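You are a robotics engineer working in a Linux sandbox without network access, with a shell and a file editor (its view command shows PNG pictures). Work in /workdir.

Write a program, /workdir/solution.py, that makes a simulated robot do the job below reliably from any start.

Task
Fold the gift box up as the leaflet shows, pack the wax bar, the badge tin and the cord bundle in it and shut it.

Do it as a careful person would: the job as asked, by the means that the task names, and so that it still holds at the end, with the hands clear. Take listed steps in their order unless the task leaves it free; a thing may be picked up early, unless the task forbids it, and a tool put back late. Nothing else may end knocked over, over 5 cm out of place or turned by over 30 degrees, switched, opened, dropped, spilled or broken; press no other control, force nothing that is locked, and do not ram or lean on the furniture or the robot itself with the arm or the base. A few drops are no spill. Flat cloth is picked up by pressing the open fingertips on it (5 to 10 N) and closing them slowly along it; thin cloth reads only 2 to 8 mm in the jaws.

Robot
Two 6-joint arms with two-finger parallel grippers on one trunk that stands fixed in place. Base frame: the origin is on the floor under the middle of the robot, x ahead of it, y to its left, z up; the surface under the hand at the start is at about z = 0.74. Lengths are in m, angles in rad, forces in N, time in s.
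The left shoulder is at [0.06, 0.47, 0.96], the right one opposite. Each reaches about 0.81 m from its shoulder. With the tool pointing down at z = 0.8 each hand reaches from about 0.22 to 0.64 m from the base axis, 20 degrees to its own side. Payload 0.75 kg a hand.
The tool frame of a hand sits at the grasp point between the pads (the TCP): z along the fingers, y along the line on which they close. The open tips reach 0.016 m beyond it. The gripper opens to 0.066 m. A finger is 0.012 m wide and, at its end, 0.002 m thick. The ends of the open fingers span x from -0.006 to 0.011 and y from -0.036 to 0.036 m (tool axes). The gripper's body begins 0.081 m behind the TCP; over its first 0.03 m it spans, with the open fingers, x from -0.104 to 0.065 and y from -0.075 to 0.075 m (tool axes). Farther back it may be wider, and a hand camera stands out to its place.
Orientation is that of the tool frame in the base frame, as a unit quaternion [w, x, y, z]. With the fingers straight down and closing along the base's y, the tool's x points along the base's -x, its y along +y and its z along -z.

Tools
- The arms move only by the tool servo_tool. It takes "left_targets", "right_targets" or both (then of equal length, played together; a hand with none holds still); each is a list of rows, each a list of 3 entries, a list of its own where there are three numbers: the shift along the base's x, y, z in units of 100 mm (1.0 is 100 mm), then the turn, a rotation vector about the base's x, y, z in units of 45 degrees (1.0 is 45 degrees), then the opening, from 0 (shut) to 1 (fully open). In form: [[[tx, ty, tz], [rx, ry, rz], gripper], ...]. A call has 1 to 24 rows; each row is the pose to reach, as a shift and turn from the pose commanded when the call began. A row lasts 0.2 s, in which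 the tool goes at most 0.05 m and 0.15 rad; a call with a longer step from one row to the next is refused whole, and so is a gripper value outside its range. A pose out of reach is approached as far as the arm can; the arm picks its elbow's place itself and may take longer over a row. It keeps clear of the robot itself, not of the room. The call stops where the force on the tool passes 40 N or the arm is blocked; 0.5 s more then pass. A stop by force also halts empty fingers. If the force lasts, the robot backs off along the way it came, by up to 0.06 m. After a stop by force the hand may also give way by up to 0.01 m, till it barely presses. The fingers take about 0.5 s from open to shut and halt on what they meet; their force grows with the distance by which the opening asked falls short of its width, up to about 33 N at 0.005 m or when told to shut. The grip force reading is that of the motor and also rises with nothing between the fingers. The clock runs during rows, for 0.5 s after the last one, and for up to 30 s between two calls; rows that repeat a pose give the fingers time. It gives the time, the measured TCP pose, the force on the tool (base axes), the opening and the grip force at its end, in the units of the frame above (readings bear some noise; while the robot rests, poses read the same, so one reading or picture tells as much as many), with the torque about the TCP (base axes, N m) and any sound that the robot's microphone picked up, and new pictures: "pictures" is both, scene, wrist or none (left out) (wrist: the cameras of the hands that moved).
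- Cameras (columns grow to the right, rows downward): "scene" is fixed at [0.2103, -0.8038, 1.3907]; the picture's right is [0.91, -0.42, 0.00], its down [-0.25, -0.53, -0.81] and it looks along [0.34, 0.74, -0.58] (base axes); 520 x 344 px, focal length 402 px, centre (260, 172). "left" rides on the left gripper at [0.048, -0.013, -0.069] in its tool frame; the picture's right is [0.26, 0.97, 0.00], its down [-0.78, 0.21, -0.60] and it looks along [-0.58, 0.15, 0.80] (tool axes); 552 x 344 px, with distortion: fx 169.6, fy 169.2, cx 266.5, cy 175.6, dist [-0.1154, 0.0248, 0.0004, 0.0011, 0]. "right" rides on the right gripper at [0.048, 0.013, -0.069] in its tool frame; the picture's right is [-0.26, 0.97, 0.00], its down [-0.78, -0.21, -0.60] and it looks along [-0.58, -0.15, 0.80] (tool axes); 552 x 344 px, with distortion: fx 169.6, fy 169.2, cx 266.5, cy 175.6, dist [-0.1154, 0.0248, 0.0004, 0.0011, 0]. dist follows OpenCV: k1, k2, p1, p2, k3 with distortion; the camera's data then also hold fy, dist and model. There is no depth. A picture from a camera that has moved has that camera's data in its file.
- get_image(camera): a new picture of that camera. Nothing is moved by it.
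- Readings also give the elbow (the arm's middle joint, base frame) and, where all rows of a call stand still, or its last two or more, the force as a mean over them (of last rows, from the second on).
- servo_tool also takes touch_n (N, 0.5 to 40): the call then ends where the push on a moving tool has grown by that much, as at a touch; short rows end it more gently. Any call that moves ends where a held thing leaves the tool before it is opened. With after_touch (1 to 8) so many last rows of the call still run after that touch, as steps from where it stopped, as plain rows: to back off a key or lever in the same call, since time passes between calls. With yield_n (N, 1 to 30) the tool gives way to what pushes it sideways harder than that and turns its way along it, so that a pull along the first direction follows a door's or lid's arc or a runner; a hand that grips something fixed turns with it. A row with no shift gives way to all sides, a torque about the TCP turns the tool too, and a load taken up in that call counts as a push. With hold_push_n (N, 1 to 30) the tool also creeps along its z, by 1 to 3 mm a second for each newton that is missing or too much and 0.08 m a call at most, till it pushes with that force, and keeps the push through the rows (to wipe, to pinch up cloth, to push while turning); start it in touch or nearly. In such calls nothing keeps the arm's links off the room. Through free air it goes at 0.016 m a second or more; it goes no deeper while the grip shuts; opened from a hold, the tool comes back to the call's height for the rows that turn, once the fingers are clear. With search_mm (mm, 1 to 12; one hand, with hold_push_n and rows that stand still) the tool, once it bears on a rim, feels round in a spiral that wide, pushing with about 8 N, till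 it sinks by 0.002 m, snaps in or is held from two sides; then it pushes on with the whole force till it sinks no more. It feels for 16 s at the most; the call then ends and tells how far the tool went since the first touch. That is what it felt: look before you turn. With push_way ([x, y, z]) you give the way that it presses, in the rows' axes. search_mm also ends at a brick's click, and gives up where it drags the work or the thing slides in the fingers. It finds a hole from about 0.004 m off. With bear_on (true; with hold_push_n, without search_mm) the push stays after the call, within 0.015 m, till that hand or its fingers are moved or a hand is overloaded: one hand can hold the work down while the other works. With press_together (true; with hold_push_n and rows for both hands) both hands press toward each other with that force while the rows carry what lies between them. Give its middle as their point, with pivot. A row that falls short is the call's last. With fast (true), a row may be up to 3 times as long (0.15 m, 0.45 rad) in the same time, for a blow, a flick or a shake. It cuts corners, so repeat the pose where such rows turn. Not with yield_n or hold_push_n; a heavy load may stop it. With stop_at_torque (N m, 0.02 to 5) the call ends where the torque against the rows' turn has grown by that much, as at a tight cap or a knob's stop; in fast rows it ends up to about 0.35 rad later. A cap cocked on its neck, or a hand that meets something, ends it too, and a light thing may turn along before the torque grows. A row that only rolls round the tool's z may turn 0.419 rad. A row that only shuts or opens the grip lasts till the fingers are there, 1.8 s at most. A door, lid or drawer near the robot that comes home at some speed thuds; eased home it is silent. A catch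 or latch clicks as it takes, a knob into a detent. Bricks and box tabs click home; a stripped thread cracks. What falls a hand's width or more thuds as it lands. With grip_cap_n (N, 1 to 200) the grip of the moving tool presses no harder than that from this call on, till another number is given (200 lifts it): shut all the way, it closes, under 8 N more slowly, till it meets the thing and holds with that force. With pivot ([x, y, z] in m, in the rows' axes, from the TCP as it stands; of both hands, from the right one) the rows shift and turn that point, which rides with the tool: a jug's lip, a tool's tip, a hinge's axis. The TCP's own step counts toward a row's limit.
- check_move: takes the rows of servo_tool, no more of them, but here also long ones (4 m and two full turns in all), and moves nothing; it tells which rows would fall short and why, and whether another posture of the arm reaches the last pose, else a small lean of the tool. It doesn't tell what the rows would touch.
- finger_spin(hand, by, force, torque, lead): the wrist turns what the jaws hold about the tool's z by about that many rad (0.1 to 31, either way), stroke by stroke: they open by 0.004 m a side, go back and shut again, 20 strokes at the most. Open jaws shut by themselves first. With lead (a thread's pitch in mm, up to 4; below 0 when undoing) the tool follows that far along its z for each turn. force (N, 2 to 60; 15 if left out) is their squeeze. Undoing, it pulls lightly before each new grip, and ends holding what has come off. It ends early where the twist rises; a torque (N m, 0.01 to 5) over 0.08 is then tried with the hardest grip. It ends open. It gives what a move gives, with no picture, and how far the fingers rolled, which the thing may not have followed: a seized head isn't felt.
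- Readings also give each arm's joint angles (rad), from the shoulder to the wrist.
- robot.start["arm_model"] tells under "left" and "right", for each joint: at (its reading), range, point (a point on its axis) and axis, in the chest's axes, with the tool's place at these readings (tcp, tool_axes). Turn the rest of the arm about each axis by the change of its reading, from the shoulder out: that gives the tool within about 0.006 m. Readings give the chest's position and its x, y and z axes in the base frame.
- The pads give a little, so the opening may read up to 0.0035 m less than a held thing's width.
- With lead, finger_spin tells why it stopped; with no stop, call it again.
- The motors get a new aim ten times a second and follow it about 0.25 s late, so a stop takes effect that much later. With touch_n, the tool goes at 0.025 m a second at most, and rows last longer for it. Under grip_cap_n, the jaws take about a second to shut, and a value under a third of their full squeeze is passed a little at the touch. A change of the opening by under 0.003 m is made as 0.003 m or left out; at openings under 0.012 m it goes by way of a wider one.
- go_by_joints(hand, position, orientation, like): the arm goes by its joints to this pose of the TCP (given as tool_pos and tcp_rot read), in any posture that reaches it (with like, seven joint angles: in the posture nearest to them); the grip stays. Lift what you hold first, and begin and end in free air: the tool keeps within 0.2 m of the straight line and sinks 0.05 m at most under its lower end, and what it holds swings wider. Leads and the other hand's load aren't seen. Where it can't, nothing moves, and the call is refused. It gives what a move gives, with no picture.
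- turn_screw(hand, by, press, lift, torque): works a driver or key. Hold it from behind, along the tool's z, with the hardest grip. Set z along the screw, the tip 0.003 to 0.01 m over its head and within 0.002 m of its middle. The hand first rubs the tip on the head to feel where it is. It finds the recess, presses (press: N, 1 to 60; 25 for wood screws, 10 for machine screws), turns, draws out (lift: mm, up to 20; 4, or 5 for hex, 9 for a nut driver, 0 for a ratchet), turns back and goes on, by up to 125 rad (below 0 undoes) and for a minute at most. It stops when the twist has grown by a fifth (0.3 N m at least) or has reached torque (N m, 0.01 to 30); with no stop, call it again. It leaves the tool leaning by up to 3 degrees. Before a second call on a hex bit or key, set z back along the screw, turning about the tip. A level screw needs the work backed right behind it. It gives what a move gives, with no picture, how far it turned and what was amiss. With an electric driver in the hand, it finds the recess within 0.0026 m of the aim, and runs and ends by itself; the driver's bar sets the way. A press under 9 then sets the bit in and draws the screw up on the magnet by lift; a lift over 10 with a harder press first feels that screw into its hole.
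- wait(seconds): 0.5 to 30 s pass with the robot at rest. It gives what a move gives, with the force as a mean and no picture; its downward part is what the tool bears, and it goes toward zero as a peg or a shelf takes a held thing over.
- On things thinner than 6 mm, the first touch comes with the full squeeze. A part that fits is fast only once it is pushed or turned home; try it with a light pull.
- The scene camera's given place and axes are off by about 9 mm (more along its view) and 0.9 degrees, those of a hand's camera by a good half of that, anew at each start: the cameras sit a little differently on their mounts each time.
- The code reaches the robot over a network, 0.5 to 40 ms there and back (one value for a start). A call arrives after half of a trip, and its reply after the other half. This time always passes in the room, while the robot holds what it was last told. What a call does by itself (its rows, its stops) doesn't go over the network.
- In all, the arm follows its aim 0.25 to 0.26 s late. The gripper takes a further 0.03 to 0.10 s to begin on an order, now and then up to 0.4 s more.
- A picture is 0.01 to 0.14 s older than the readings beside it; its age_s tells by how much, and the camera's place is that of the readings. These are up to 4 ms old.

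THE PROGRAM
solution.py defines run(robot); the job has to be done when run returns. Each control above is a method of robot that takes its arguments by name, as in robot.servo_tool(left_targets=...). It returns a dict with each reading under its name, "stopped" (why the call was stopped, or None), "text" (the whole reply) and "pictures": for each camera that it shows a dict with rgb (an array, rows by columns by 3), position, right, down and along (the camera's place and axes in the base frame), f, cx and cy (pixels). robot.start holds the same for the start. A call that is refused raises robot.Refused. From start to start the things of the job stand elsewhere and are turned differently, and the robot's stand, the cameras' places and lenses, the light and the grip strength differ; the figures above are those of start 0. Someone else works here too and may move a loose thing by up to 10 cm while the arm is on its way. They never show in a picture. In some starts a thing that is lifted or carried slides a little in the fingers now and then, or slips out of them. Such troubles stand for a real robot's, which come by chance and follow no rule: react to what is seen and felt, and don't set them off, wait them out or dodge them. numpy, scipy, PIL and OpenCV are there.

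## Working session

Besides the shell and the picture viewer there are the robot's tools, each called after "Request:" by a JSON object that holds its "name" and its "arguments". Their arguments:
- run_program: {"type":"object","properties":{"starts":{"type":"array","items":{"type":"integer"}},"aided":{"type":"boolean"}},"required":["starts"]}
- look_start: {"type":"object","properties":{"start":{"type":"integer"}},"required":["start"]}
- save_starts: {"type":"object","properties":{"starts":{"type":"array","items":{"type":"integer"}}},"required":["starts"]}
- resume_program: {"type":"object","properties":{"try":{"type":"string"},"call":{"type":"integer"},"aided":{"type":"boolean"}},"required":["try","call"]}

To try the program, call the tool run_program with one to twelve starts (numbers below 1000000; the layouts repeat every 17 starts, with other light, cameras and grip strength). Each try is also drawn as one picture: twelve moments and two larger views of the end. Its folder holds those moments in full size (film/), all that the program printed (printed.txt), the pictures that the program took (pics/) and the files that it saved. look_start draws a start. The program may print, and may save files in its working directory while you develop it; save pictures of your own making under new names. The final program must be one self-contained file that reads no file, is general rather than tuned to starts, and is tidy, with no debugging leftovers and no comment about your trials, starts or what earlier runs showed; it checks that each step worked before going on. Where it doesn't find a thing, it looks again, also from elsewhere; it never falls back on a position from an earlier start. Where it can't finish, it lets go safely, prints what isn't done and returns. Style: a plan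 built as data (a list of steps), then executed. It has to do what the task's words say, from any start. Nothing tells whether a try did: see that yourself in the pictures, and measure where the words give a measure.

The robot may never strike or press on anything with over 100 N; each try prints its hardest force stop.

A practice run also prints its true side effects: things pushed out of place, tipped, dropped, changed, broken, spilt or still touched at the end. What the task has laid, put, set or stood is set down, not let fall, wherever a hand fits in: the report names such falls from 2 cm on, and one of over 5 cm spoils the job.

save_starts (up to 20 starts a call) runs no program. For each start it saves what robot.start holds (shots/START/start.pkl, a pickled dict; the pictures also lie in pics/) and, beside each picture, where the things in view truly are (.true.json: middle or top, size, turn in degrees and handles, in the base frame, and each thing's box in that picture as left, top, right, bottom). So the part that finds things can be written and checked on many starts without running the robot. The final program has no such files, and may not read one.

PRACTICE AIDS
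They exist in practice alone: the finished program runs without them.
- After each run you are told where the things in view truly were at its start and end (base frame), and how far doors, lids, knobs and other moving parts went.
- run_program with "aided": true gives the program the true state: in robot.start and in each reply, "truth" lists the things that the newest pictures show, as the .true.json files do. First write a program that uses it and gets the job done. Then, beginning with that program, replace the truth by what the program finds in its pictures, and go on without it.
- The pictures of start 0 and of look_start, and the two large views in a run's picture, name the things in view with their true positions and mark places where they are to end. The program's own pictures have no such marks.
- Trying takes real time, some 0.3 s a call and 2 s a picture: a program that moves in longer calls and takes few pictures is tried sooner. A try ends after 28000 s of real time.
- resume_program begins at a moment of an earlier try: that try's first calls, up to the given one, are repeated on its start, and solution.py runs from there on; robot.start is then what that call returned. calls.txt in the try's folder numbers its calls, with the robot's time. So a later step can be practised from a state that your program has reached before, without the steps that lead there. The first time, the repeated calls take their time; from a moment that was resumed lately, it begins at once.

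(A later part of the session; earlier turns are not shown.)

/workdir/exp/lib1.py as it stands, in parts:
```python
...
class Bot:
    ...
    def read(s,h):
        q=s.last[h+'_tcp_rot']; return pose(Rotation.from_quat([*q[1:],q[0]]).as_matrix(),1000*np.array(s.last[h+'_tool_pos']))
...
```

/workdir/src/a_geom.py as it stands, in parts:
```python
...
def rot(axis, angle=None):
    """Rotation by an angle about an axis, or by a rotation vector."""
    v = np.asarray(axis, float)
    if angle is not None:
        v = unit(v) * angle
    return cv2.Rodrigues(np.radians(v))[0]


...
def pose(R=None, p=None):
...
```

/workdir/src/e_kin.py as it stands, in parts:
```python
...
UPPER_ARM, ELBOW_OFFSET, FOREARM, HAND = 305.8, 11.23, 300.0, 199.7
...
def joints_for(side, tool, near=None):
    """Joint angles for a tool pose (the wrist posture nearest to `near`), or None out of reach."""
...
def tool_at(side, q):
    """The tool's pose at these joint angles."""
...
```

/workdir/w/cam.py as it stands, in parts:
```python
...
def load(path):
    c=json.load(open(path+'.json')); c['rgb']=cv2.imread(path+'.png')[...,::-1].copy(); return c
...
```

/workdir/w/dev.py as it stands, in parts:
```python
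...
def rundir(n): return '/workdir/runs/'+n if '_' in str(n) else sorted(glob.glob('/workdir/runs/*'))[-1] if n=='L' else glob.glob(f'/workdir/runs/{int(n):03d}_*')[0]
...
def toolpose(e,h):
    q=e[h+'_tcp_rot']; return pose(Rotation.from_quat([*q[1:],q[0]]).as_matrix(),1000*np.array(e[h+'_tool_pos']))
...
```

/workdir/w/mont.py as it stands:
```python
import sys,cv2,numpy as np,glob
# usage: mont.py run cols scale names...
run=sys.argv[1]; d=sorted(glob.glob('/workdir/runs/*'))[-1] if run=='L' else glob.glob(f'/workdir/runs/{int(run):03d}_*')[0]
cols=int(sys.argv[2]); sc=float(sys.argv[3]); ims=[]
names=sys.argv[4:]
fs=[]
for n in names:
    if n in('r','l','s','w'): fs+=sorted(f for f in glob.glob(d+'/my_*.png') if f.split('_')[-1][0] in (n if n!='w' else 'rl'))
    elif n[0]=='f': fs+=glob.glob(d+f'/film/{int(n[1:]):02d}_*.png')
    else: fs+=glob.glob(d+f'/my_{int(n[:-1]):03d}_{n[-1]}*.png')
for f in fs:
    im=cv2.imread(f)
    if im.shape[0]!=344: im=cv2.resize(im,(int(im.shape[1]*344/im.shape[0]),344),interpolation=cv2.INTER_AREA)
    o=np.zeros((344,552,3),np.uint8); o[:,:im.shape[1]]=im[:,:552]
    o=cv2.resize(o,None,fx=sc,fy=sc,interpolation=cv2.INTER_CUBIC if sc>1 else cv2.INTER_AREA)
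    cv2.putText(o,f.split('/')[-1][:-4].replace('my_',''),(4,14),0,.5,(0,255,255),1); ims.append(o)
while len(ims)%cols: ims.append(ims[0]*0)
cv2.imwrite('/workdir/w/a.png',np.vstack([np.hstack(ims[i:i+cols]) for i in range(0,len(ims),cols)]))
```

```bash
cd /workdir; cat > w/t12.py <<'E'
exec(open('/workdir/w/dev.py').read())
np.set_printoptions(precision=2,suppress=True,linewidth=200)
DOWN=np.diag([-1.,1,-1])
def lever(h,q):
    T=tool_at(h,q); u=UPPER_ARM*np.sin(np.radians(q[1]+ELBOW_OFFSET)); f=FOREARM*np.sin(np.radians(q[1]+q[2])); s=-1 if h=='left' else 1
    return u,f,HAND*T[:3,2]@rot(Z,s*q[0])[:,0]
def data(runs,h='right'):
    out=[]
    for r in runs:
        log=pickle.load(open(rundir(r)+'/log.pkl','rb'))
        if r in('14',): first=pickle.load(open(rundir('10')+'/log.pkl','rb'))[0]
        else: first=log[0]
        R0=toolpose(first,h); prev=None; 
        for e in log:
            if e.get('stopped') or 'out of reach' in e.get('text',''): break
            if h+'_joint angles' not in e: continue
            q=np.degrees(np.delete(e[h+'_joint angles'],2)); C=e['cmd'][h]
            C=pose(C[:3,:3]@R0[:3,:3].T@DOWN,C[:3,3]); qc=joints_for(h,C,q); qr=joints_for(h,toolpose(e,h),q)
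            if prev is not None and e['tag'] in('high','hover','up','above','away','r','leaf','out','straddle') and qc is not None: out.append((r,e['tag'],qr,qc,qr-prev,C))
            prev=qr
    return out
if __name__=='__main__':
  for r,tag,q,qc,dq,C in data(['10','14','16','9']):
    print(r,f'{tag:8s}',q.round(),'dq',dq.round(0),'lag',q-qc)
E
python3 w/t12.py
```

```text
10 high     [ 31.  22. 111.   2.  46. -39.] dq [ -3.  22.  12.   2. -36. -74.] lag [ 0.7  -0.57 -0.27 -0.51  1.72  1.  ]
10 hover    [ 31.  28. 112.   3.  41. -40.] dq [-0.  6.  0.  0. -6. -1.] lag [ 0.36 -0.43 -0.52  0.03  1.34 -0.11]
10 up       [ 19.  26. 111.   3.  45. -52.] dq [-1. -4. -0. -1.  6.  0.] lag [ 0.09  0.74  0.5   0.16  0.76 -0.41]
10 high     [ 35.  14. 126.  -2.  38. -31.] dq [ 16. -12.  16.  -4.  -7.  22.] lag [ 0.05  0.35 -0.38 -0.03  1.5  -0.37]
10 hover    [ 35.  19. 128.  -1.  31. -30.] dq [ 0.  4.  2.  0. -7.  0.] lag [ 0.18 -1.24 -0.07  0.26  1.71 -0.84]
10 out      [ 14.  44.  97.  29.  83. -67.] dq [-0.  0.  0.  0.  1. -0.] lag [ 0.18  0.41  0.67 -0.14 -0.1  -0.14]
10 up       [ 14.  41.  97.  29.  87. -65.] dq [ 0. -4. -0. -0.  4.  2.] lag [ 0.2   1.11 -0.15 -0.05  0.57 -0.21]
14 above    [ 62.  20. 133. -65.  46.  52.] dq [ 31.   3.  12. -67.   3.  87.] lag [-0.2  -0.8  -0.5   1.8   0.64 -2.56]
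14 straddle [ 57.  26. 133. -77.  40.  63.] dq [ -5.   7.   0. -13.  -6.  10.] lag [ 0.23 -1.26  0.02  2.67  0.28 -3.59]
14 away     [ 53.  13. 133. -51.  37.  30.] dq [ 4. -7.  1. 11.  6. -8.] lag [-0.1   0.57 -0.66  1.39  0.76 -1.75]
14 above    [ 62.  18. 134. -65.  45.  53.] dq [  9.   5.   1. -14.   9.  23.] lag [-0.44 -0.81 -0.78  2.15  0.22 -2.84]
14 straddle [ 57.  25. 135. -78.  40.  63.] dq [ -5.   7.   0. -13.  -5.  10.] lag [ 0.56 -0.82 -0.04  2.09  0.67 -2.36]
14 away     [ 32.  13. 125.  -1.  40. -35.] dq [ 1. -6. -1.  0.  8.  0.] lag [-0.06  0.97 -0.32 -0.13  1.5  -0.03]
14 above    [ 59.  14. 139. -66.  39.  49.] dq [ 27.   1.  14. -65.  -1.  84.] lag [-0.41 -0.55 -0.62  2.18  0.63 -3.12]
14 straddle [ 54.  21. 139. -80.  35.  59.] dq [ -5.   8.  -0. -13.  -4.  10.] lag [ 0.46 -0.95  0.51  2.1   0.4  -2.68]
14 away     [ 20.  28. 106.  19.  66. -61.] dq [-1. -3. -3. -2.  7.  2.] lag [ 0.46  1.18  0.22 -0.03  0.71  0.07]
14 above    [ 46.   8. 137. -38.  30.   8.] dq [ 26. -20.  31. -57. -36.  69.] lag [-0.58  0.26 -0.82  2.72  1.39 -3.24]
14 straddle [ 43.  16. 136. -49.  23.  17.] dq [ -3.   8.  -1. -11.  -6.   9.] lag [-0.02 -1.25  0.37  3.68  0.96 -4.36]
14 away     [ 21.  29. 104.  17.  67. -62.] dq [-1. -2. -4. -2.  7.  2.] lag [ 0.47  1.33 -0.1  -0.15  0.92 -0.1 ]
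16 r        [45. 27. 92. -0. 62. 45.] dq [ 10.  27.  -7.  -0. -21.  10.] lag [-0.22  0.1  -0.15 -0.    1.84 -0.56]
16 r        [ 45.  27.  91.   1.  62. -45.] dq [ -0.   0.  -0.   2.   1. -90.] lag [-0.05  0.11 -0.08 -0.04  1.35  0.23]
16 r        [45. 27. 92. -1. 62. 90.] dq [ -0.   0.   0.  -2.  -1. 135.] lag [-0.39  0.65 -0.64  0.22  1.12 -0.96]
16 r        [ 45.  27.  92.  -1.  62. 135.] dq [ 0.  0.  0. -0.  1. 46.] lag [-0.31  0.5  -0.28  0.03  0.91 -0.56]
16 leaf     [14. 59. 25. -2. 71. -9.] dq [ -31.   32.  -66.   -1.    9. -145.] lag [ 0.15  1.89 -2.82  0.07  2.42 -0.1 ]
16 leaf     [14. 58. 41. -2. 51. -9.] dq [  0.  -1.  16.  -0. -20.  -0.] lag [ 0.29  2.74 -1.76  0.46  2.26 -0.35]
16 leaf     [  18.  -16.  134.  -21.   31. -161.] dq [   4.  -75.   92.  -20.  -20. -151.] lag [-0.2   0.58 -1.07  1.22  1.53 -0.94]
9 high     [ 31.  22. 112.   1.  45.  51.] dq [ -3.  22.  13.   1. -37.  16.] lag [ 0.36 -0.45 -0.45 -0.21  1.43 -0.56]
9 hover    [ 31.  27. 112.   1.  39.  51.] dq [-0.  5.  0.  0. -6.  0.] lag [-0.02 -0.26 -0.75  0.2   1.62 -0.6 ]
9 up       [ 16.  23. 116.   3.  43. -77.] dq [ 1. -4. -0. -0.  6.  0.] lag [-0.23  0.84  0.45 -0.03  0.82 -0.1 ]
9 high     [ 29.  17. 122.  -1.  40. -41.] dq [12. -7.  7. -4. -3. 35.] lag [-0.45  0.61 -0.51  0.73  1.48 -1.63]
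9 hover    [ 29.  21. 124.  -1.  33. -41.] dq [ 0.  4.  2. -0. -7.  0.] lag [ 0.03 -1.03 -0.04 -0.39  1.5   0.28]
9 out      [ 14.  46.  89.  24.  86. -67.] dq [ 0.  0. -0. -0.  1.  0.] lag [ 0.13  1.25 -0.04 -0.02  0.59  0.31]
9 up       [ 14.  41.  90.  24.  90. -66.] dq [ 0. -5.  0. -0.  4.  2.] lag [ 0.15  1.37 -0.19 -0.07  0.41  0.06]
9 above    [ 57.  17. 141. -79.  40.  59.] dq [  43.  -24.   51. -103.  -50.  124.] lag [-0.56 -1.38 -0.41  2.57 -0.21 -3.34]
9 straddle [ 51.  25. 141. -96.  37.  72.] dq [ -6.   8.  -0. -17.  -3.  13.] lag [ 0.4  -1.6   0.57  2.99 -0.18 -3.51]
9 away     [ 47.  13. 137. -66.  33.  37.] dq [ 5. -8.  2. 12.  4. -9.] lag [-0.06  0.27 -0.34  1.76  0.59 -2.1 ]
```

```bash
cd /workdir; ls runs/014*/my* | tr '\n' ' ' | sed 's/runs.014_start7.my_//g'; python3 w/mont.py 14 3 0.85 90r 107r 111s 85r 103r f11
```

```text
080_right.png 085_right.png 085_scene.png 090_right.png 095_right.png 095_scene.png 099_right.png 103_right.png 103_scene.png 107_right.png 111_right.png 111_scene.png 
```

View /workdir/w/a.png

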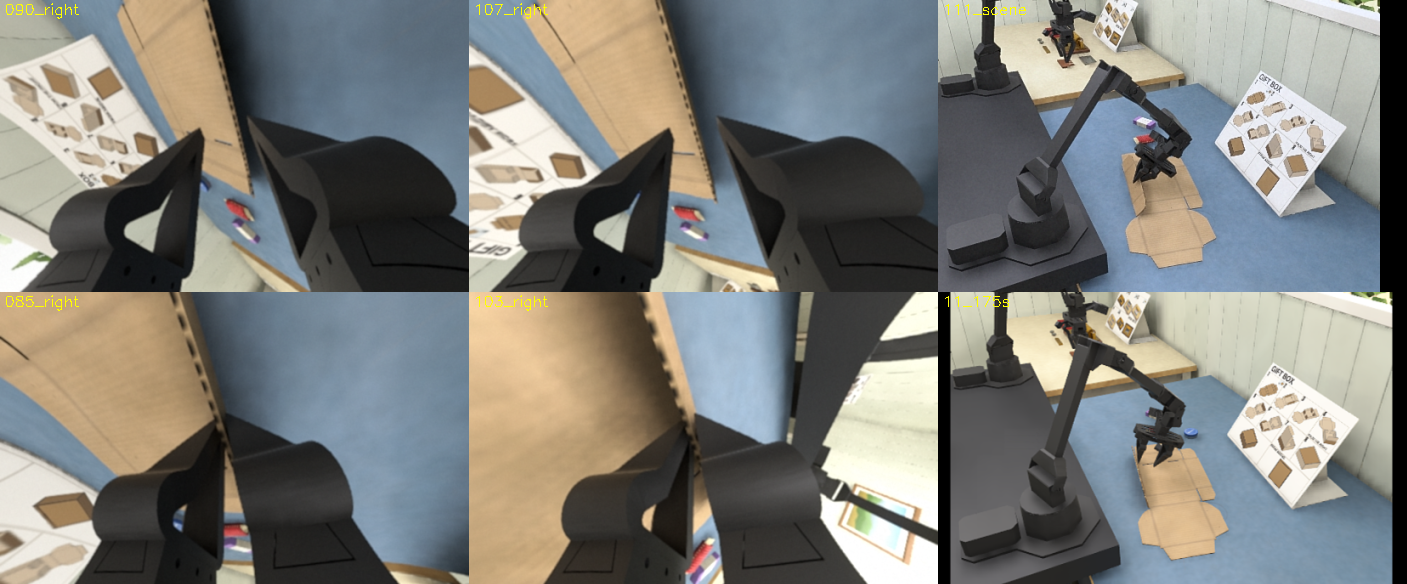

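```bash
cd /workdir && ls -la . src exp w runs && cat src/a_geom.py src/b_box.py
```

```text
.:
total 68
drwxr-xr-x  9 agent agent  4096 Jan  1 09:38 .
drwxr-xr-x 22 root  root   4096 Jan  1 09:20 ..
-rwxr-xr-x  1 agent agent   432 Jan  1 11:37 build.sh
drwxr-xr-x  2 agent agent  4096 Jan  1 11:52 exp
drwxr-xr-x  2 agent agent  4096 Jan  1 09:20 pics
drwxr-xr-x 18 agent agent  4096 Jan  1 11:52 runs
drwxr-xr-x 19 agent agent  4096 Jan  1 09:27 shots
-rw-r--r--  1 agent agent 26496 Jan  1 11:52 solution.py
drwxr-xr-x  2 agent agent  4096 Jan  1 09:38 src
drwxr-xr-x  3 agent agent  4096 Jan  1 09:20 start0
drwxr-xr-x  2 agent agent  4096 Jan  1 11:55 w

exp:
total 60
drwxr-xr-x 2 agent agent 4096 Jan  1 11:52 .
drwxr-xr-x 9 agent agent 4096 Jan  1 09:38 ..
-rw-r--r-- 1 agent agent  827 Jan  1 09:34 e1.py
-rw-r--r-- 1 agent agent 1327 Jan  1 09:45 e2.py
-rw-r--r-- 1 agent agent 1361 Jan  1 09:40 e3.py
-rw-r--r-- 1 agent agent 1488 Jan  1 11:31 e4.py
-rw-r--r-- 1 agent agent 2055 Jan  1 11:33 e5.py
-rw-r--r-- 1 agent agent 1552 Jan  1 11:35 e6.py
-rw-r--r-- 1 agent agent 1528 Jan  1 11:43 e7.py
-rw-r--r-- 1 agent agent 1043 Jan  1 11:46 e8.py
-rw-r--r-- 1 agent agent  870 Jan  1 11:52 e9.py
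-rw-r--r-- 1 agent agent 3771 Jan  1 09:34 lib0.py
-rw-r--r-- 1 agent agent 8507 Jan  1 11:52 lib1.py

runs:
total 72
drwxr-xr-x 18 agent agent 4096 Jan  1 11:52 .
drwxr-xr-x  9 agent agent 4096 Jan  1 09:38 ..
drwxr-xr-x  4 agent agent 4096 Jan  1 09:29 002_start0
drwxr-xr-x  4 agent agent 4096 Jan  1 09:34 003_start0
drwxr-xr-x  4 agent agent 4096 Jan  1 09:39 004_start0
drwxr-xr-x  4 agent agent 4096 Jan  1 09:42 005_start0
drwxr-xr-x  4 agent agent 4096 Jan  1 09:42 005_start13
drwxr-xr-x  4 agent agent 4096 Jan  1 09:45 006_start0
drwxr-xr-x  4 agent agent 4096 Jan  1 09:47 007_start0
drwxr-xr-x  4 agent agent 4096 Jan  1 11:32 008_start7
drwxr-xr-x  4 agent agent 4096 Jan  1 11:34 009_start7
drwxr-xr-x  4 agent agent 4096 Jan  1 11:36 010_start7
drwxr-xr-x  4 agent agent 4096 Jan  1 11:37 011_start7
drwxr-xr-x  3 agent agent 4096 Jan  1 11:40 012_start7
drwxr-xr-x  4 agent agent 4096 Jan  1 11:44 013_start7
drwxr-xr-x  4 agent agent 4096 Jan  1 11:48 014_start7
drwxr-xr-x  4 agent agent 4096 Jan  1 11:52 015_start7
drwxr-xr-x  4 agent agent 4096 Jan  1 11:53 016_start7

src:
total 36
drwxr-xr-x 2 agent agent 4096 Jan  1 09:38 .
drwxr-xr-x 9 agent agent 4096 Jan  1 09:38 ..
-rw-r--r-- 1 agent agent 1595 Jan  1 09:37 a_geom.py
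-rw-r--r-- 1 agent agent 4890 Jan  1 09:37 b_box.py
-rw-r--r-- 1 agent agent 5105 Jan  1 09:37 c_cam.py
-rw-r--r-- 1 agent agent 3462 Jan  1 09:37 d_track.py
-rw-r--r-- 1 agent agent 2056 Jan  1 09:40 e_kin.py

w:
total 11496
drwxr-xr-x 2 agent agent    4096 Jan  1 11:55 .
drwxr-xr-x 9 agent agent    4096 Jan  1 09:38 ..
-rw-r--r-- 1 agent agent 1072563 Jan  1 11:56 a.png
-rw-r--r-- 1 agent agent  905802 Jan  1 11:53 b.png
-rw-r--r-- 1 agent agent   38926 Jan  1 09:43 cal.pkl
-rw-r--r-- 1 agent agent     941 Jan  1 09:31 cam.py
-rw-r--r-- 1 agent agent    2450 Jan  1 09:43 dev.py
-rw-r--r-- 1 agent agent     843 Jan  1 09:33 f1.py
-rw-r--r-- 1 agent agent    2995 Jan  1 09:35 f2.py
-rw-r--r-- 1 agent agent     958 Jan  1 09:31 geo.py
-rw-r--r-- 1 agent agent 1078974 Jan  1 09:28 leaf1.png
-rw-r--r-- 1 agent agent 1257242 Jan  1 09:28 leaf10.png
-rw-r--r-- 1 agent agent 1230468 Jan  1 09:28 leaf2.png
-rw-r--r-- 1 agent agent 1246240 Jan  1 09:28 leaf4.png
-rw-r--r-- 1 agent agent 2569710 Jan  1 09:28 m0.png
-rw-r--r-- 1 agent agent 2261408 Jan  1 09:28 m1.png
-rw-r--r-- 1 agent agent    1105 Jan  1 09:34 mont.py
-rw-r--r-- 1 agent agent     574 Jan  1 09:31 r1.py
-rw-r--r-- 1 agent agent    2404 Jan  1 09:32 r2.py
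-rw-r--r-- 1 agent agent     930 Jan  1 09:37 t1.py
-rw-r--r-- 1 agent agent    1340 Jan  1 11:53 t10.py
-rw-r--r-- 1 agent agent     860 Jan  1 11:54 t11.py
-rw-r--r-- 1 agent agent    1273 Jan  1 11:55 t12.py
-rw-r--r-- 1 agent agent     662 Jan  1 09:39 t2.py
-rw-r--r-- 1 agent agent    1124 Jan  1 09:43 t3.py
-rw-r--r-- 1 agent agent     502 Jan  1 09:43 t4.py
-rw-r--r-- 1 agent agent    2358 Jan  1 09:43 t5.py
-rw-r--r-- 1 agent agent    1941 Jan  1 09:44 t6.py
-rw-r--r-- 1 agent agent     480 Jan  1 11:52 t7.py
-rw-r--r-- 1 agent agent     439 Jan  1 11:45 t8.py
-rw-r--r-- 1 agent agent     826 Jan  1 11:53 t9.py
import cv2
import numpy as np
from scipy.ndimage import map_coordinates
from scipy.spatial.transform import Rotation

# ---------------------------------------------------------------- geometry
# Lengths are in mm and angles in degrees; poses are 4 x 4 matrices.

TABLE_Z = 740.0
X, Y, Z = np.eye(3)


def vec(*values):
    return np.array(values, float)


def unit(v):
    return v / np.maximum(np.linalg.norm(v, axis=-1, keepdims=True), 1e-9)


def rot(axis, angle=None):
    """Rotation by an angle about an axis, or by a rotation vector."""
    v = np.asarray(axis, float)
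    if angle is not None:
        v = unit(v) * angle
    return cv2.Rodrigues(np.radians(v))[0]


def rotvec(R):
    return Rotation.from_matrix(R[:3, :3]).as_rotvec(degrees=True)


def pose(R=None, p=None):
    T = np.eye(4)
    if R is not None:
        T[:3, :3] = R
    if p is not None:
        T[:3, 3] = p
    return T


def inv(T):
    return pose(T[:3, :3].T, -T[:3, :3].T @ T[:3, 3])


def apply(T, points):
    return np.asarray(points, float) @ T[:3, :3].T + T[:3, 3]


def turn_about(point, axis, angle):
    R = rot(axis, angle)
    return pose(R, point - R @ point)


def flat_pose(x, y, yaw, z=TABLE_Z):
    return pose(rot(Z, yaw), (x, y, z))


def yaw_of(T):
    return np.degrees(np.arctan2(T[1, 0], T[0, 0]))


def wrap(angle, period=360.0):
    return (angle + period / 2) % period - period / 2


def blend(A, B, t):
    return pose(rot(t * rotvec(B[:3, :3] @ A[:3, :3].T)) @ A[:3, :3], (1 - t) * A[:3, 3] + t * B[:3, 3])


def orthonormal(R):
    u, _, vt = np.linalg.svd(R)
    return u @ vt


# ---------------------------------------------------------------- the box
# Box frame: origin on the table under the middle of the floor, y toward the lid.

CARD = 3.0
HALF_W, HALF_D, WALL = 76.5, 81.5, 51.0
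EAR_Y, TOP_Y, INNER_Y, LID_Y, FLAP_Y, WING_X = 78.2, 132.6, 139.3, 132.4, 285.0, 72.0


def band(x0, y0, x1, y1):
    return [(-x0, y0), (x0, y0), (x1, y1), (-x1, y1)]


def make_panels():
    """name: (parent, point on the crease, way from the crease into the panel, outline)."""
    panels = {
        'floor': (None, None, None, band(HALF_W, -HALF_D, HALF_W, HALF_D)),
        'front': ('floor', (0, -HALF_D), (0, -1), band(HALF_W, -HALF_D, HALF_W, -TOP_Y)),
        'rim': ('front', (0, -TOP_Y), (0, -1), band(73.5, -TOP_Y, 73.5, -INNER_Y)),
        'inner': ('rim', (0, -INNER_Y), (0, -1), band(73.0, -INNER_Y, 70.5, -187.5)),
        'back': ('floor', (0, HALF_D), (0, 1), band(HALF_W, HALF_D, HALF_W, LID_Y)),
        'lid': ('back', (0, LID_Y), (0, 1), band(WING_X, LID_Y, WING_X, FLAP_Y)),
        'flap': ('lid', (0, FLAP_Y), (0, 1), band(67.0, FLAP_Y, 55.5, 328.0)),
    }
    wing = [(WING_X, 138), (82, 141), (92, 148), (104, 163), (115, 186), (115, 262), (WING_X, 279)]
    for s, tag in ((1, '+'), (-1, '-')):
        def mirror(outline, sy=1):
            return [(s * x, sy * y) for x, y in outline]
        side = [(HALF_W, -EAR_Y), (127.5, -EAR_Y), (127.5, EAR_Y), (HALF_W, EAR_Y)]
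        panels['side' + tag] = ('floor', (s * HALF_W, 0), (s, 0), mirror(side))
        for sy, name, end in ((-1, 'front ear', 138.0), (1, 'back ear', 136.0)):
            ear = [(79.5, EAR_Y), (125.5, EAR_Y), (125.5, end - 20), (116.5, end), (79.5, end)]
            panels[name + tag] = ('side' + tag, (s * 102.5, sy * EAR_Y), (0, sy), mirror(ear, sy))
        panels['wing' + tag] = ('lid', (s * WING_X, 209), (s, 0), mirror(wing))
        tab = [(25, -187.5), (58, -187.5), (56, -190.5), (27, -190.5)]
        panels['tab' + tag] = ('inner', (s * 41.5, -187.5), (0, -1), mirror(tab))
    return panels


class Panel:
    """A convex piece of the flat blank and the crease that it hangs on."""

    def __init__(self, parent, point, way, outline):
        self.parent = parent
        corners = np.array(outline, float)
        ahead = np.roll(corners, -1, 0)
        if np.sum(corners[:, 0] * ahead[:, 1] - corners[:, 1] * ahead[:, 0]) < 0:
            corners = corners[::-1]
        self.corners = corners
        self.edges = np.roll(corners, -1, 0) - corners
        self.normals = unit(self.edges[:, ::-1] * (1, -1))
        self.offsets = np.sum(self.normals * corners, 1)
        if parent:
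            self.point = vec(*point, CARD / 2)
            self.way = vec(*way, 0)
            self.axis = np.cross(self.way, Z)

    def outside(self, xy):
        """How far flat points lie outside the outline (negative inside)."""
        return np.max(xy @ self.normals.T - self.offsets, -1)


PANELS = {name: Panel(*data) for name, data in make_panels().items()}


def panel_poses(angles):
    """For each panel, the move from its place in the flat blank to its folded place."""
    poses = {}
    for name, panel in PANELS.items():
        if panel.parent is None:
            poses[name] = np.eye(4)
        elif angles.get(name):
            poses[name] = poses[panel.parent] @ turn_about(panel.point, panel.axis, angles[name])
        else:
            poses[name] = poses[panel.parent]
    return poses


def cut_edge_points(step=5.0):
    """Points along the cut edges of the flat blank: panel index, place, outward normal."""
    index, points, normals = [], [], []
    for i, (name, panel) in enumerate(PANELS.items()):
        joined = [p for n, p in PANELS.items() if p.parent == name or n == panel.parent]
        for corner, edge, normal in zip(panel.corners, panel.edges, panel.normals):
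            count = int(np.linalg.norm(edge) / step)
            for t in (np.arange(count) + 0.5) / max(count, 1):
                point = corner + t * edge
                if all(other.outside(point + 0.5 * normal) > 0 for other in joined):
                    index.append(i)
                    points.append((*point, CARD / 2))
                    normals.append((*normal, 0))
    return np.array(index), np.array(points), np.array(normals)


EDGE_PANEL, EDGE_POINT, EDGE_NORMAL = cut_edge_points()


def first_hit(poses, eye, points):
    """Share of the way from the eye to each point at which the ray first meets card."""
    nearest = np.full(len(points), np.inf)
    for name, panel in PANELS.items():
        back = inv(poses[name])
        start = apply(back, eye)
        ray = apply(back, points) - start
        t = (CARD / 2 - start[2]) / np.where(abs(ray[:, 2]) < 1e-6, 1e-6, ray[:, 2])
        hit = (t > 0) & (panel.outside(start[:2] + t[:, None] * ray[:, :2]) < 0)
        nearest = np.where(hit, np.minimum(nearest, t), nearest)
    return nearest
```

```bash
cd /workdir && cat src/c_cam.py src/d_track.py src/e_kin.py
```

```text
# ---------------------------------------------------------------- pictures

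class Picture:
    """A camera picture with its lens, and the colour planes that the fits use."""

    def __init__(self, data):
        self.rgb = np.asarray(data['rgb'])
        self.size = vec(*self.rgb.shape[1::-1])
        self.focal = vec(data['f'], data.get('fy', data['f']))
        self.centre = vec(data['cx'], data['cy'])
        self.dist = vec(*data.get('dist', (0, 0, 0, 0, 0)))
        axes = orthonormal(np.array([data['right'], data['down'], data['along']], float).T)
        self.read_pose = pose(axes, 1000 * vec(*data['position']))
        self.smooth = cv2.GaussianBlur(self.rgb.astype(np.float32), (0, 0), 0.7)
        self.value = self.smooth.max(2)

    def project(self, points):
        """Pixels of points given in the camera's frame."""
        xy = points[..., :2] / np.maximum(points[..., 2:], 1.0)
        x, y = xy[..., 0], xy[..., 1]
        k1, k2, p1, p2, k3 = self.dist
        r2 = x * x + y * y
        gain = 1 + r2 * (k1 + r2 * (k2 + r2 * k3))
        bent = np.stack([x * gain + 2 * p1 * x * y + p2 * (r2 + 2 * x * x),
                         y * gain + p1 * (r2 + 2 * y * y) + 2 * p2 * x * y], -1)
        return self.centre + self.focal * bent

    def rays(self, pixels):
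        """Rays through pixels, in the camera's frame."""
        K = np.array([[self.focal[0], 0, self.centre[0]], [0, self.focal[1], self.centre[1]], [0, 0, 1]])
        flat = np.asarray(pixels, float).reshape(-1, 1, 2)
        stop = (cv2.TERM_CRITERIA_COUNT, 30, 0)
        xy = cv2.undistortPointsIter(flat, K, self.dist, None, None, stop)[:, 0]
        return np.c_[xy, np.ones(len(xy))]

    def holds(self, pixels, margin=2.0):
        return np.all((pixels > margin) & (pixels < self.size - 1 - margin), -1)


def sample(plane, pixels):
    return map_coordinates(plane, [pixels[..., 1], pixels[..., 0]], order=1, mode='nearest')


def gauss_newton(residual, start, prior, spread, rounds=3, soft=0.6):
    """Robust least squares with a normal prior; gives the solution and its covariance."""
    x = np.array(start, float)
    for _ in range(rounds):
        r = residual(x)
        J = np.stack([(residual(x + 0.01 * e) - r) / 0.01 for e in np.eye(len(x))], 1)
        weight = 1 / (1 + (r / soft) ** 2)
        H = (J.T * weight) @ J + np.diag(1 / spread ** 2)
        x -= np.linalg.solve(H, (J.T * weight) @ r + (x - prior) / spread ** 2)
    return x, np.linalg.inv(H)


# ---------------------------------------------------------------- hand and eye

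TIP = vec(2.5, 0, 16.0)


def nominal_mount(side):
    s = 1 if side == 'right' else -1
    axes = np.array([[-0.256 * s, 0.9666, 0], [-0.775, -0.2055 * s, -0.598], [-0.578, -0.1535 * s, 0.802]])
    return pose(orthonormal(axes.T), (48.0, 12.6 * s, -69.5))


def finger_outline(width):
    """Points on the fingertips' outline as the hand camera sees it, and their tangents (tool frame)."""
    near, far = vec(7.3, 0, 16), vec(-2.3, 0, 16)
    strut, pad = vec(0.209, 0.413, -1), vec(-0.346, 0.091, -1)
    lines = [(near + 2.2 * Y, strut, np.arange(3, 26, 2.0), 1),
             (near, far - near, vec(0.25, 0.4, 0.6, 0.75), -1),
             (far, pad, np.arange(3, 36, 3.0), -1)]
    points = np.vstack([start + np.outer(ts, way) for start, way, ts, _ in lines]) + width / 2 * Y
    tangents = np.vstack([np.tile(sign * way, (len(ts), 1)) for _, way, ts, sign in lines])
    return np.vstack([points, points * (1, -1, 1)]), unit(np.vstack([tangents, tangents * (-1, 1, -1)]))


def fit_mount(side, shots):
    """The camera's pose in the tool frame, from (picture, opening) pairs that show the fingertips."""
    nominal = nominal_mount(side)

    def mount(x):
        return pose(rot(x[:3]) @ nominal[:3, :3], nominal[:3, 3] + x[3:])

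    def look(x, picture, width):
        points, tangents = finger_outline(width)
        back = inv(mount(x))
        uv = picture.project(apply(back, points))
        way = unit(picture.project(apply(back, points + 0.1 * tangents)) - uv)
        return uv, way[:, ::-1] * (1, -1)

    x = np.zeros(6)
    for reach in (24, 16, 10, 6, 4, 2):
        offsets = np.arange(-reach, reach + 0.01, 0.25)
        found = []
        for picture, width in shots:
            uv, normal = look(x, picture, width)
            n = normal[:, None]
            grid = uv[:, None] + n * offsets[:, None]
            inside, outside = sample(picture.value, grid - n), sample(picture.value, grid + n)
            score = (outside - inside) * (sample(picture.value, grid - 2.5 * n) < 90)
            found.append((uv + normal * offsets[score.argmax(1), None], normal, score.max(1) > 15))

        def residual(x):
            return np.concatenate([np.sum((look(x, *shot)[0] - uv) * normal, 1)[good] / 0.3
                                   for shot, (uv, normal, good) in zip(shots, found)])

        x, _ = gauss_newton(residual, x, np.zeros(6), vec(0.5, 0.5, 0.5, 4, 4, 5), soft=max(reach / 1.5, 1.5))
    fitted = np.sum(abs(residual(x)) < 3) / sum(len(good) for _, _, good in found)
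    return mount(x), fitted


# ---------------------------------------------------------------- tracking the box

def table_plane(picture):
    """A colour plane that is high on the blue table and near zero on card and on dark things."""
    rgb = picture.smooth
    return rgb[..., 2] - 0.62 * rgb[..., 0]


def fit_box(picture, camera, angles, free=(), spread=(3.0, 10.0), reaches=(24, 14, 8, 5, 3, 2), pivot=None):
    """Fit the camera's pose in the box frame, and the angles of the free creases, to the card's outline."""
    plane = table_plane(picture)
    pivot = camera[:3, 3] if pivot is None else pivot

    def state(x):
        R = rot(x[:3])
        return pose(R, pivot - R @ pivot + x[3:6]) @ camera, {**angles, **dict(zip(free, x[6:]))}

    prior = np.r_[np.zeros(6), [angles.get(n, 0.0) for n in free]]
    sigma = np.r_[[spread[0]] * 3, [spread[1]] * 3, [15.0] * len(free)]
    x = prior.copy()
    for reach in reaches:
        cam, now = state(x)
        poses = panel_poses(now)
        stack = np.array(list(poses.values()))[EDGE_PANEL]
        R = stack[:, :3, :3]
        middle = np.einsum('nij,nj->ni', R, EDGE_POINT) + stack[:, :3, 3]
        tangent = np.einsum('nij,nj->ni', R, np.cross(Z, EDGE_NORMAL))
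        eye, back = cam[:3, 3], inv(cam)
        sight = middle - eye
        across = unit(np.cross(tangent, sight))
        across *= np.sign(np.sum(across * np.einsum('nij,nj->ni', R, EDGE_NORMAL), 1))[:, None]
        face = np.sign(np.sum(across * R[:, :, 2], 1))
        local = EDGE_POINT + np.outer(face, Z) * CARD / 2
        points = middle + R[:, :, 2] * face[:, None] * CARD / 2
        in_cam = apply(back, points)
        uv = picture.project(in_cam)
        way = unit(picture.project(apply(back, points + 0.1 * tangent)) - uv)
        normal = way[:, ::-1] * (1, -1)
        normal *= np.sign(np.sum(normal * (picture.project(apply(back, points + across)) - uv), 1))[:, None]
        pixel = np.linalg.norm(sight, axis=1, keepdims=True) / picture.focal[0]
        good = (in_cam[:, 2] > 15) & picture.holds(uv, 4)
        for gap in (1.5, 4.0, 0.6 * reach + 2):
            good &= np.isinf(first_hit(poses, eye, points + across * pixel * gap))
        offsets = np.arange(-reach, reach + 0.01, 0.25)
        n = normal[:, None]
        grid = uv[:, None] + n * offsets[:, None]
        score = sample(plane, grid + n) - sample(plane, grid - n)
        red, blue = sample(picture.smooth[..., 0], grid - 3 * n), sample(picture.smooth[..., 2], grid - 3 * n)
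        score *= (red > 1.15 * blue) & (red > 55)
        seen = good & (sample(picture.value, uv - 3 * normal) > 55)
        good &= score.max(1) > 12
        target = (uv + normal * offsets[score.argmax(1), None])[good]
        index, local, normal = EDGE_PANEL[good], local[good], normal[good]
        if good.sum() < 10:
            return None

        def pixels(x):
            cam, now = state(x)
            stack = (inv(cam) @ np.array(list(panel_poses(now).values())))[index]
            return picture.project(np.einsum('nij,nj->ni', stack[:, :3, :3], local) + stack[:, :3, 3])

        def residual(x):
            return np.sum((pixels(x) - target) * normal, 1)

        x, cov = gauss_newton(residual, x, prior, sigma, soft=max(reach / 4, 0.6))
    r = residual(x)
    cam, now = state(x)
    return dict(camera=cam, angles=now, cov=cov, count=int(np.sum(abs(r) < 1)), seen=int(seen.sum()), r=r,
                uv=pixels(x), target=target, index=index, local=local)


# ---------------------------------------------------------------- arm kinematics

UPPER_ARM, ELBOW_OFFSET, FOREARM, HAND = 305.8, 11.23, 300.0, 199.7
JOINT_RANGE = np.degrees([[-3.05, 3.05], [-1.815, 1.2217], [0.035, 3.1], [-3.05, 3.05], [-1.83, 2.199], [-3.05, 3.05]])


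def shoulder_of(side):
    return vec(60, 470 if side == 'left' else -470, 960)


def joints_for(side, tool, near=None):
    """Joint angles for a tool pose (the wrist posture nearest to `near`), or None out of reach."""
    wrist = tool[:3, 3] - HAND * tool[:3, 2] - shoulder_of(side)
    distance = np.linalg.norm(wrist)
    if distance >= UPPER_ARM + FOREARM:
        return None
    bend = np.degrees(np.arccos((distance ** 2 - UPPER_ARM ** 2 - FOREARM ** 2) / (2 * UPPER_ARM * FOREARM)))
    inner = np.degrees(np.arcsin(FOREARM * np.sin(np.radians(bend)) / distance))
    q1 = np.degrees(np.arctan2(wrist[1], wrist[0]))
    q2 = np.degrees(np.arccos(wrist[2] / distance)) - inner - ELBOW_OFFSET
    q3 = bend + ELBOW_OFFSET
    R = (rot(Z, q1) @ rot(Y, q2 + q3)).T @ tool[:3, :3]
    q4, q5, q6 = np.degrees([np.arctan2(R[1, 2], R[0, 2]), np.arccos(np.clip(R[2, 2], -1, 1)),
                             np.arctan2(R[2, 1], -R[2, 0])])
    s = -1 if side == 'left' else 1
    options = [vec(s * q1, q2, q3, s * q4, q5, s * q6), vec(s * q1, q2, q3, s * q4 + 180, -q5, s * q6 + 180)]
    if near is None:
        return options[0]
    options = [near + wrap(q - near) for q in options]
    return min(options, key=lambda q: np.abs(q - near).sum())


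def joint_margin(q):
    return -90.0 if q is None else np.min(np.minimum(q - JOINT_RANGE[:, 0], JOINT_RANGE[:, 1] - q))


def tool_at(side, q):
    """The tool's pose at these joint angles."""
    s = -1 if side == 'left' else 1
    swing = rot(Z, s * q[0])
    forearm = swing @ rot(Y, q[1] + q[2])
    R = forearm @ rot(Z, s * q[3]) @ rot(Y, q[4]) @ rot(Z, s * q[5])
    elbow = shoulder_of(side) + UPPER_ARM * (swing @ rot(Y, q[1] + ELBOW_OFFSET))[:, 2]
    return pose(R, elbow + FOREARM * forearm[:, 2] + HAND * R[:, 2])
```

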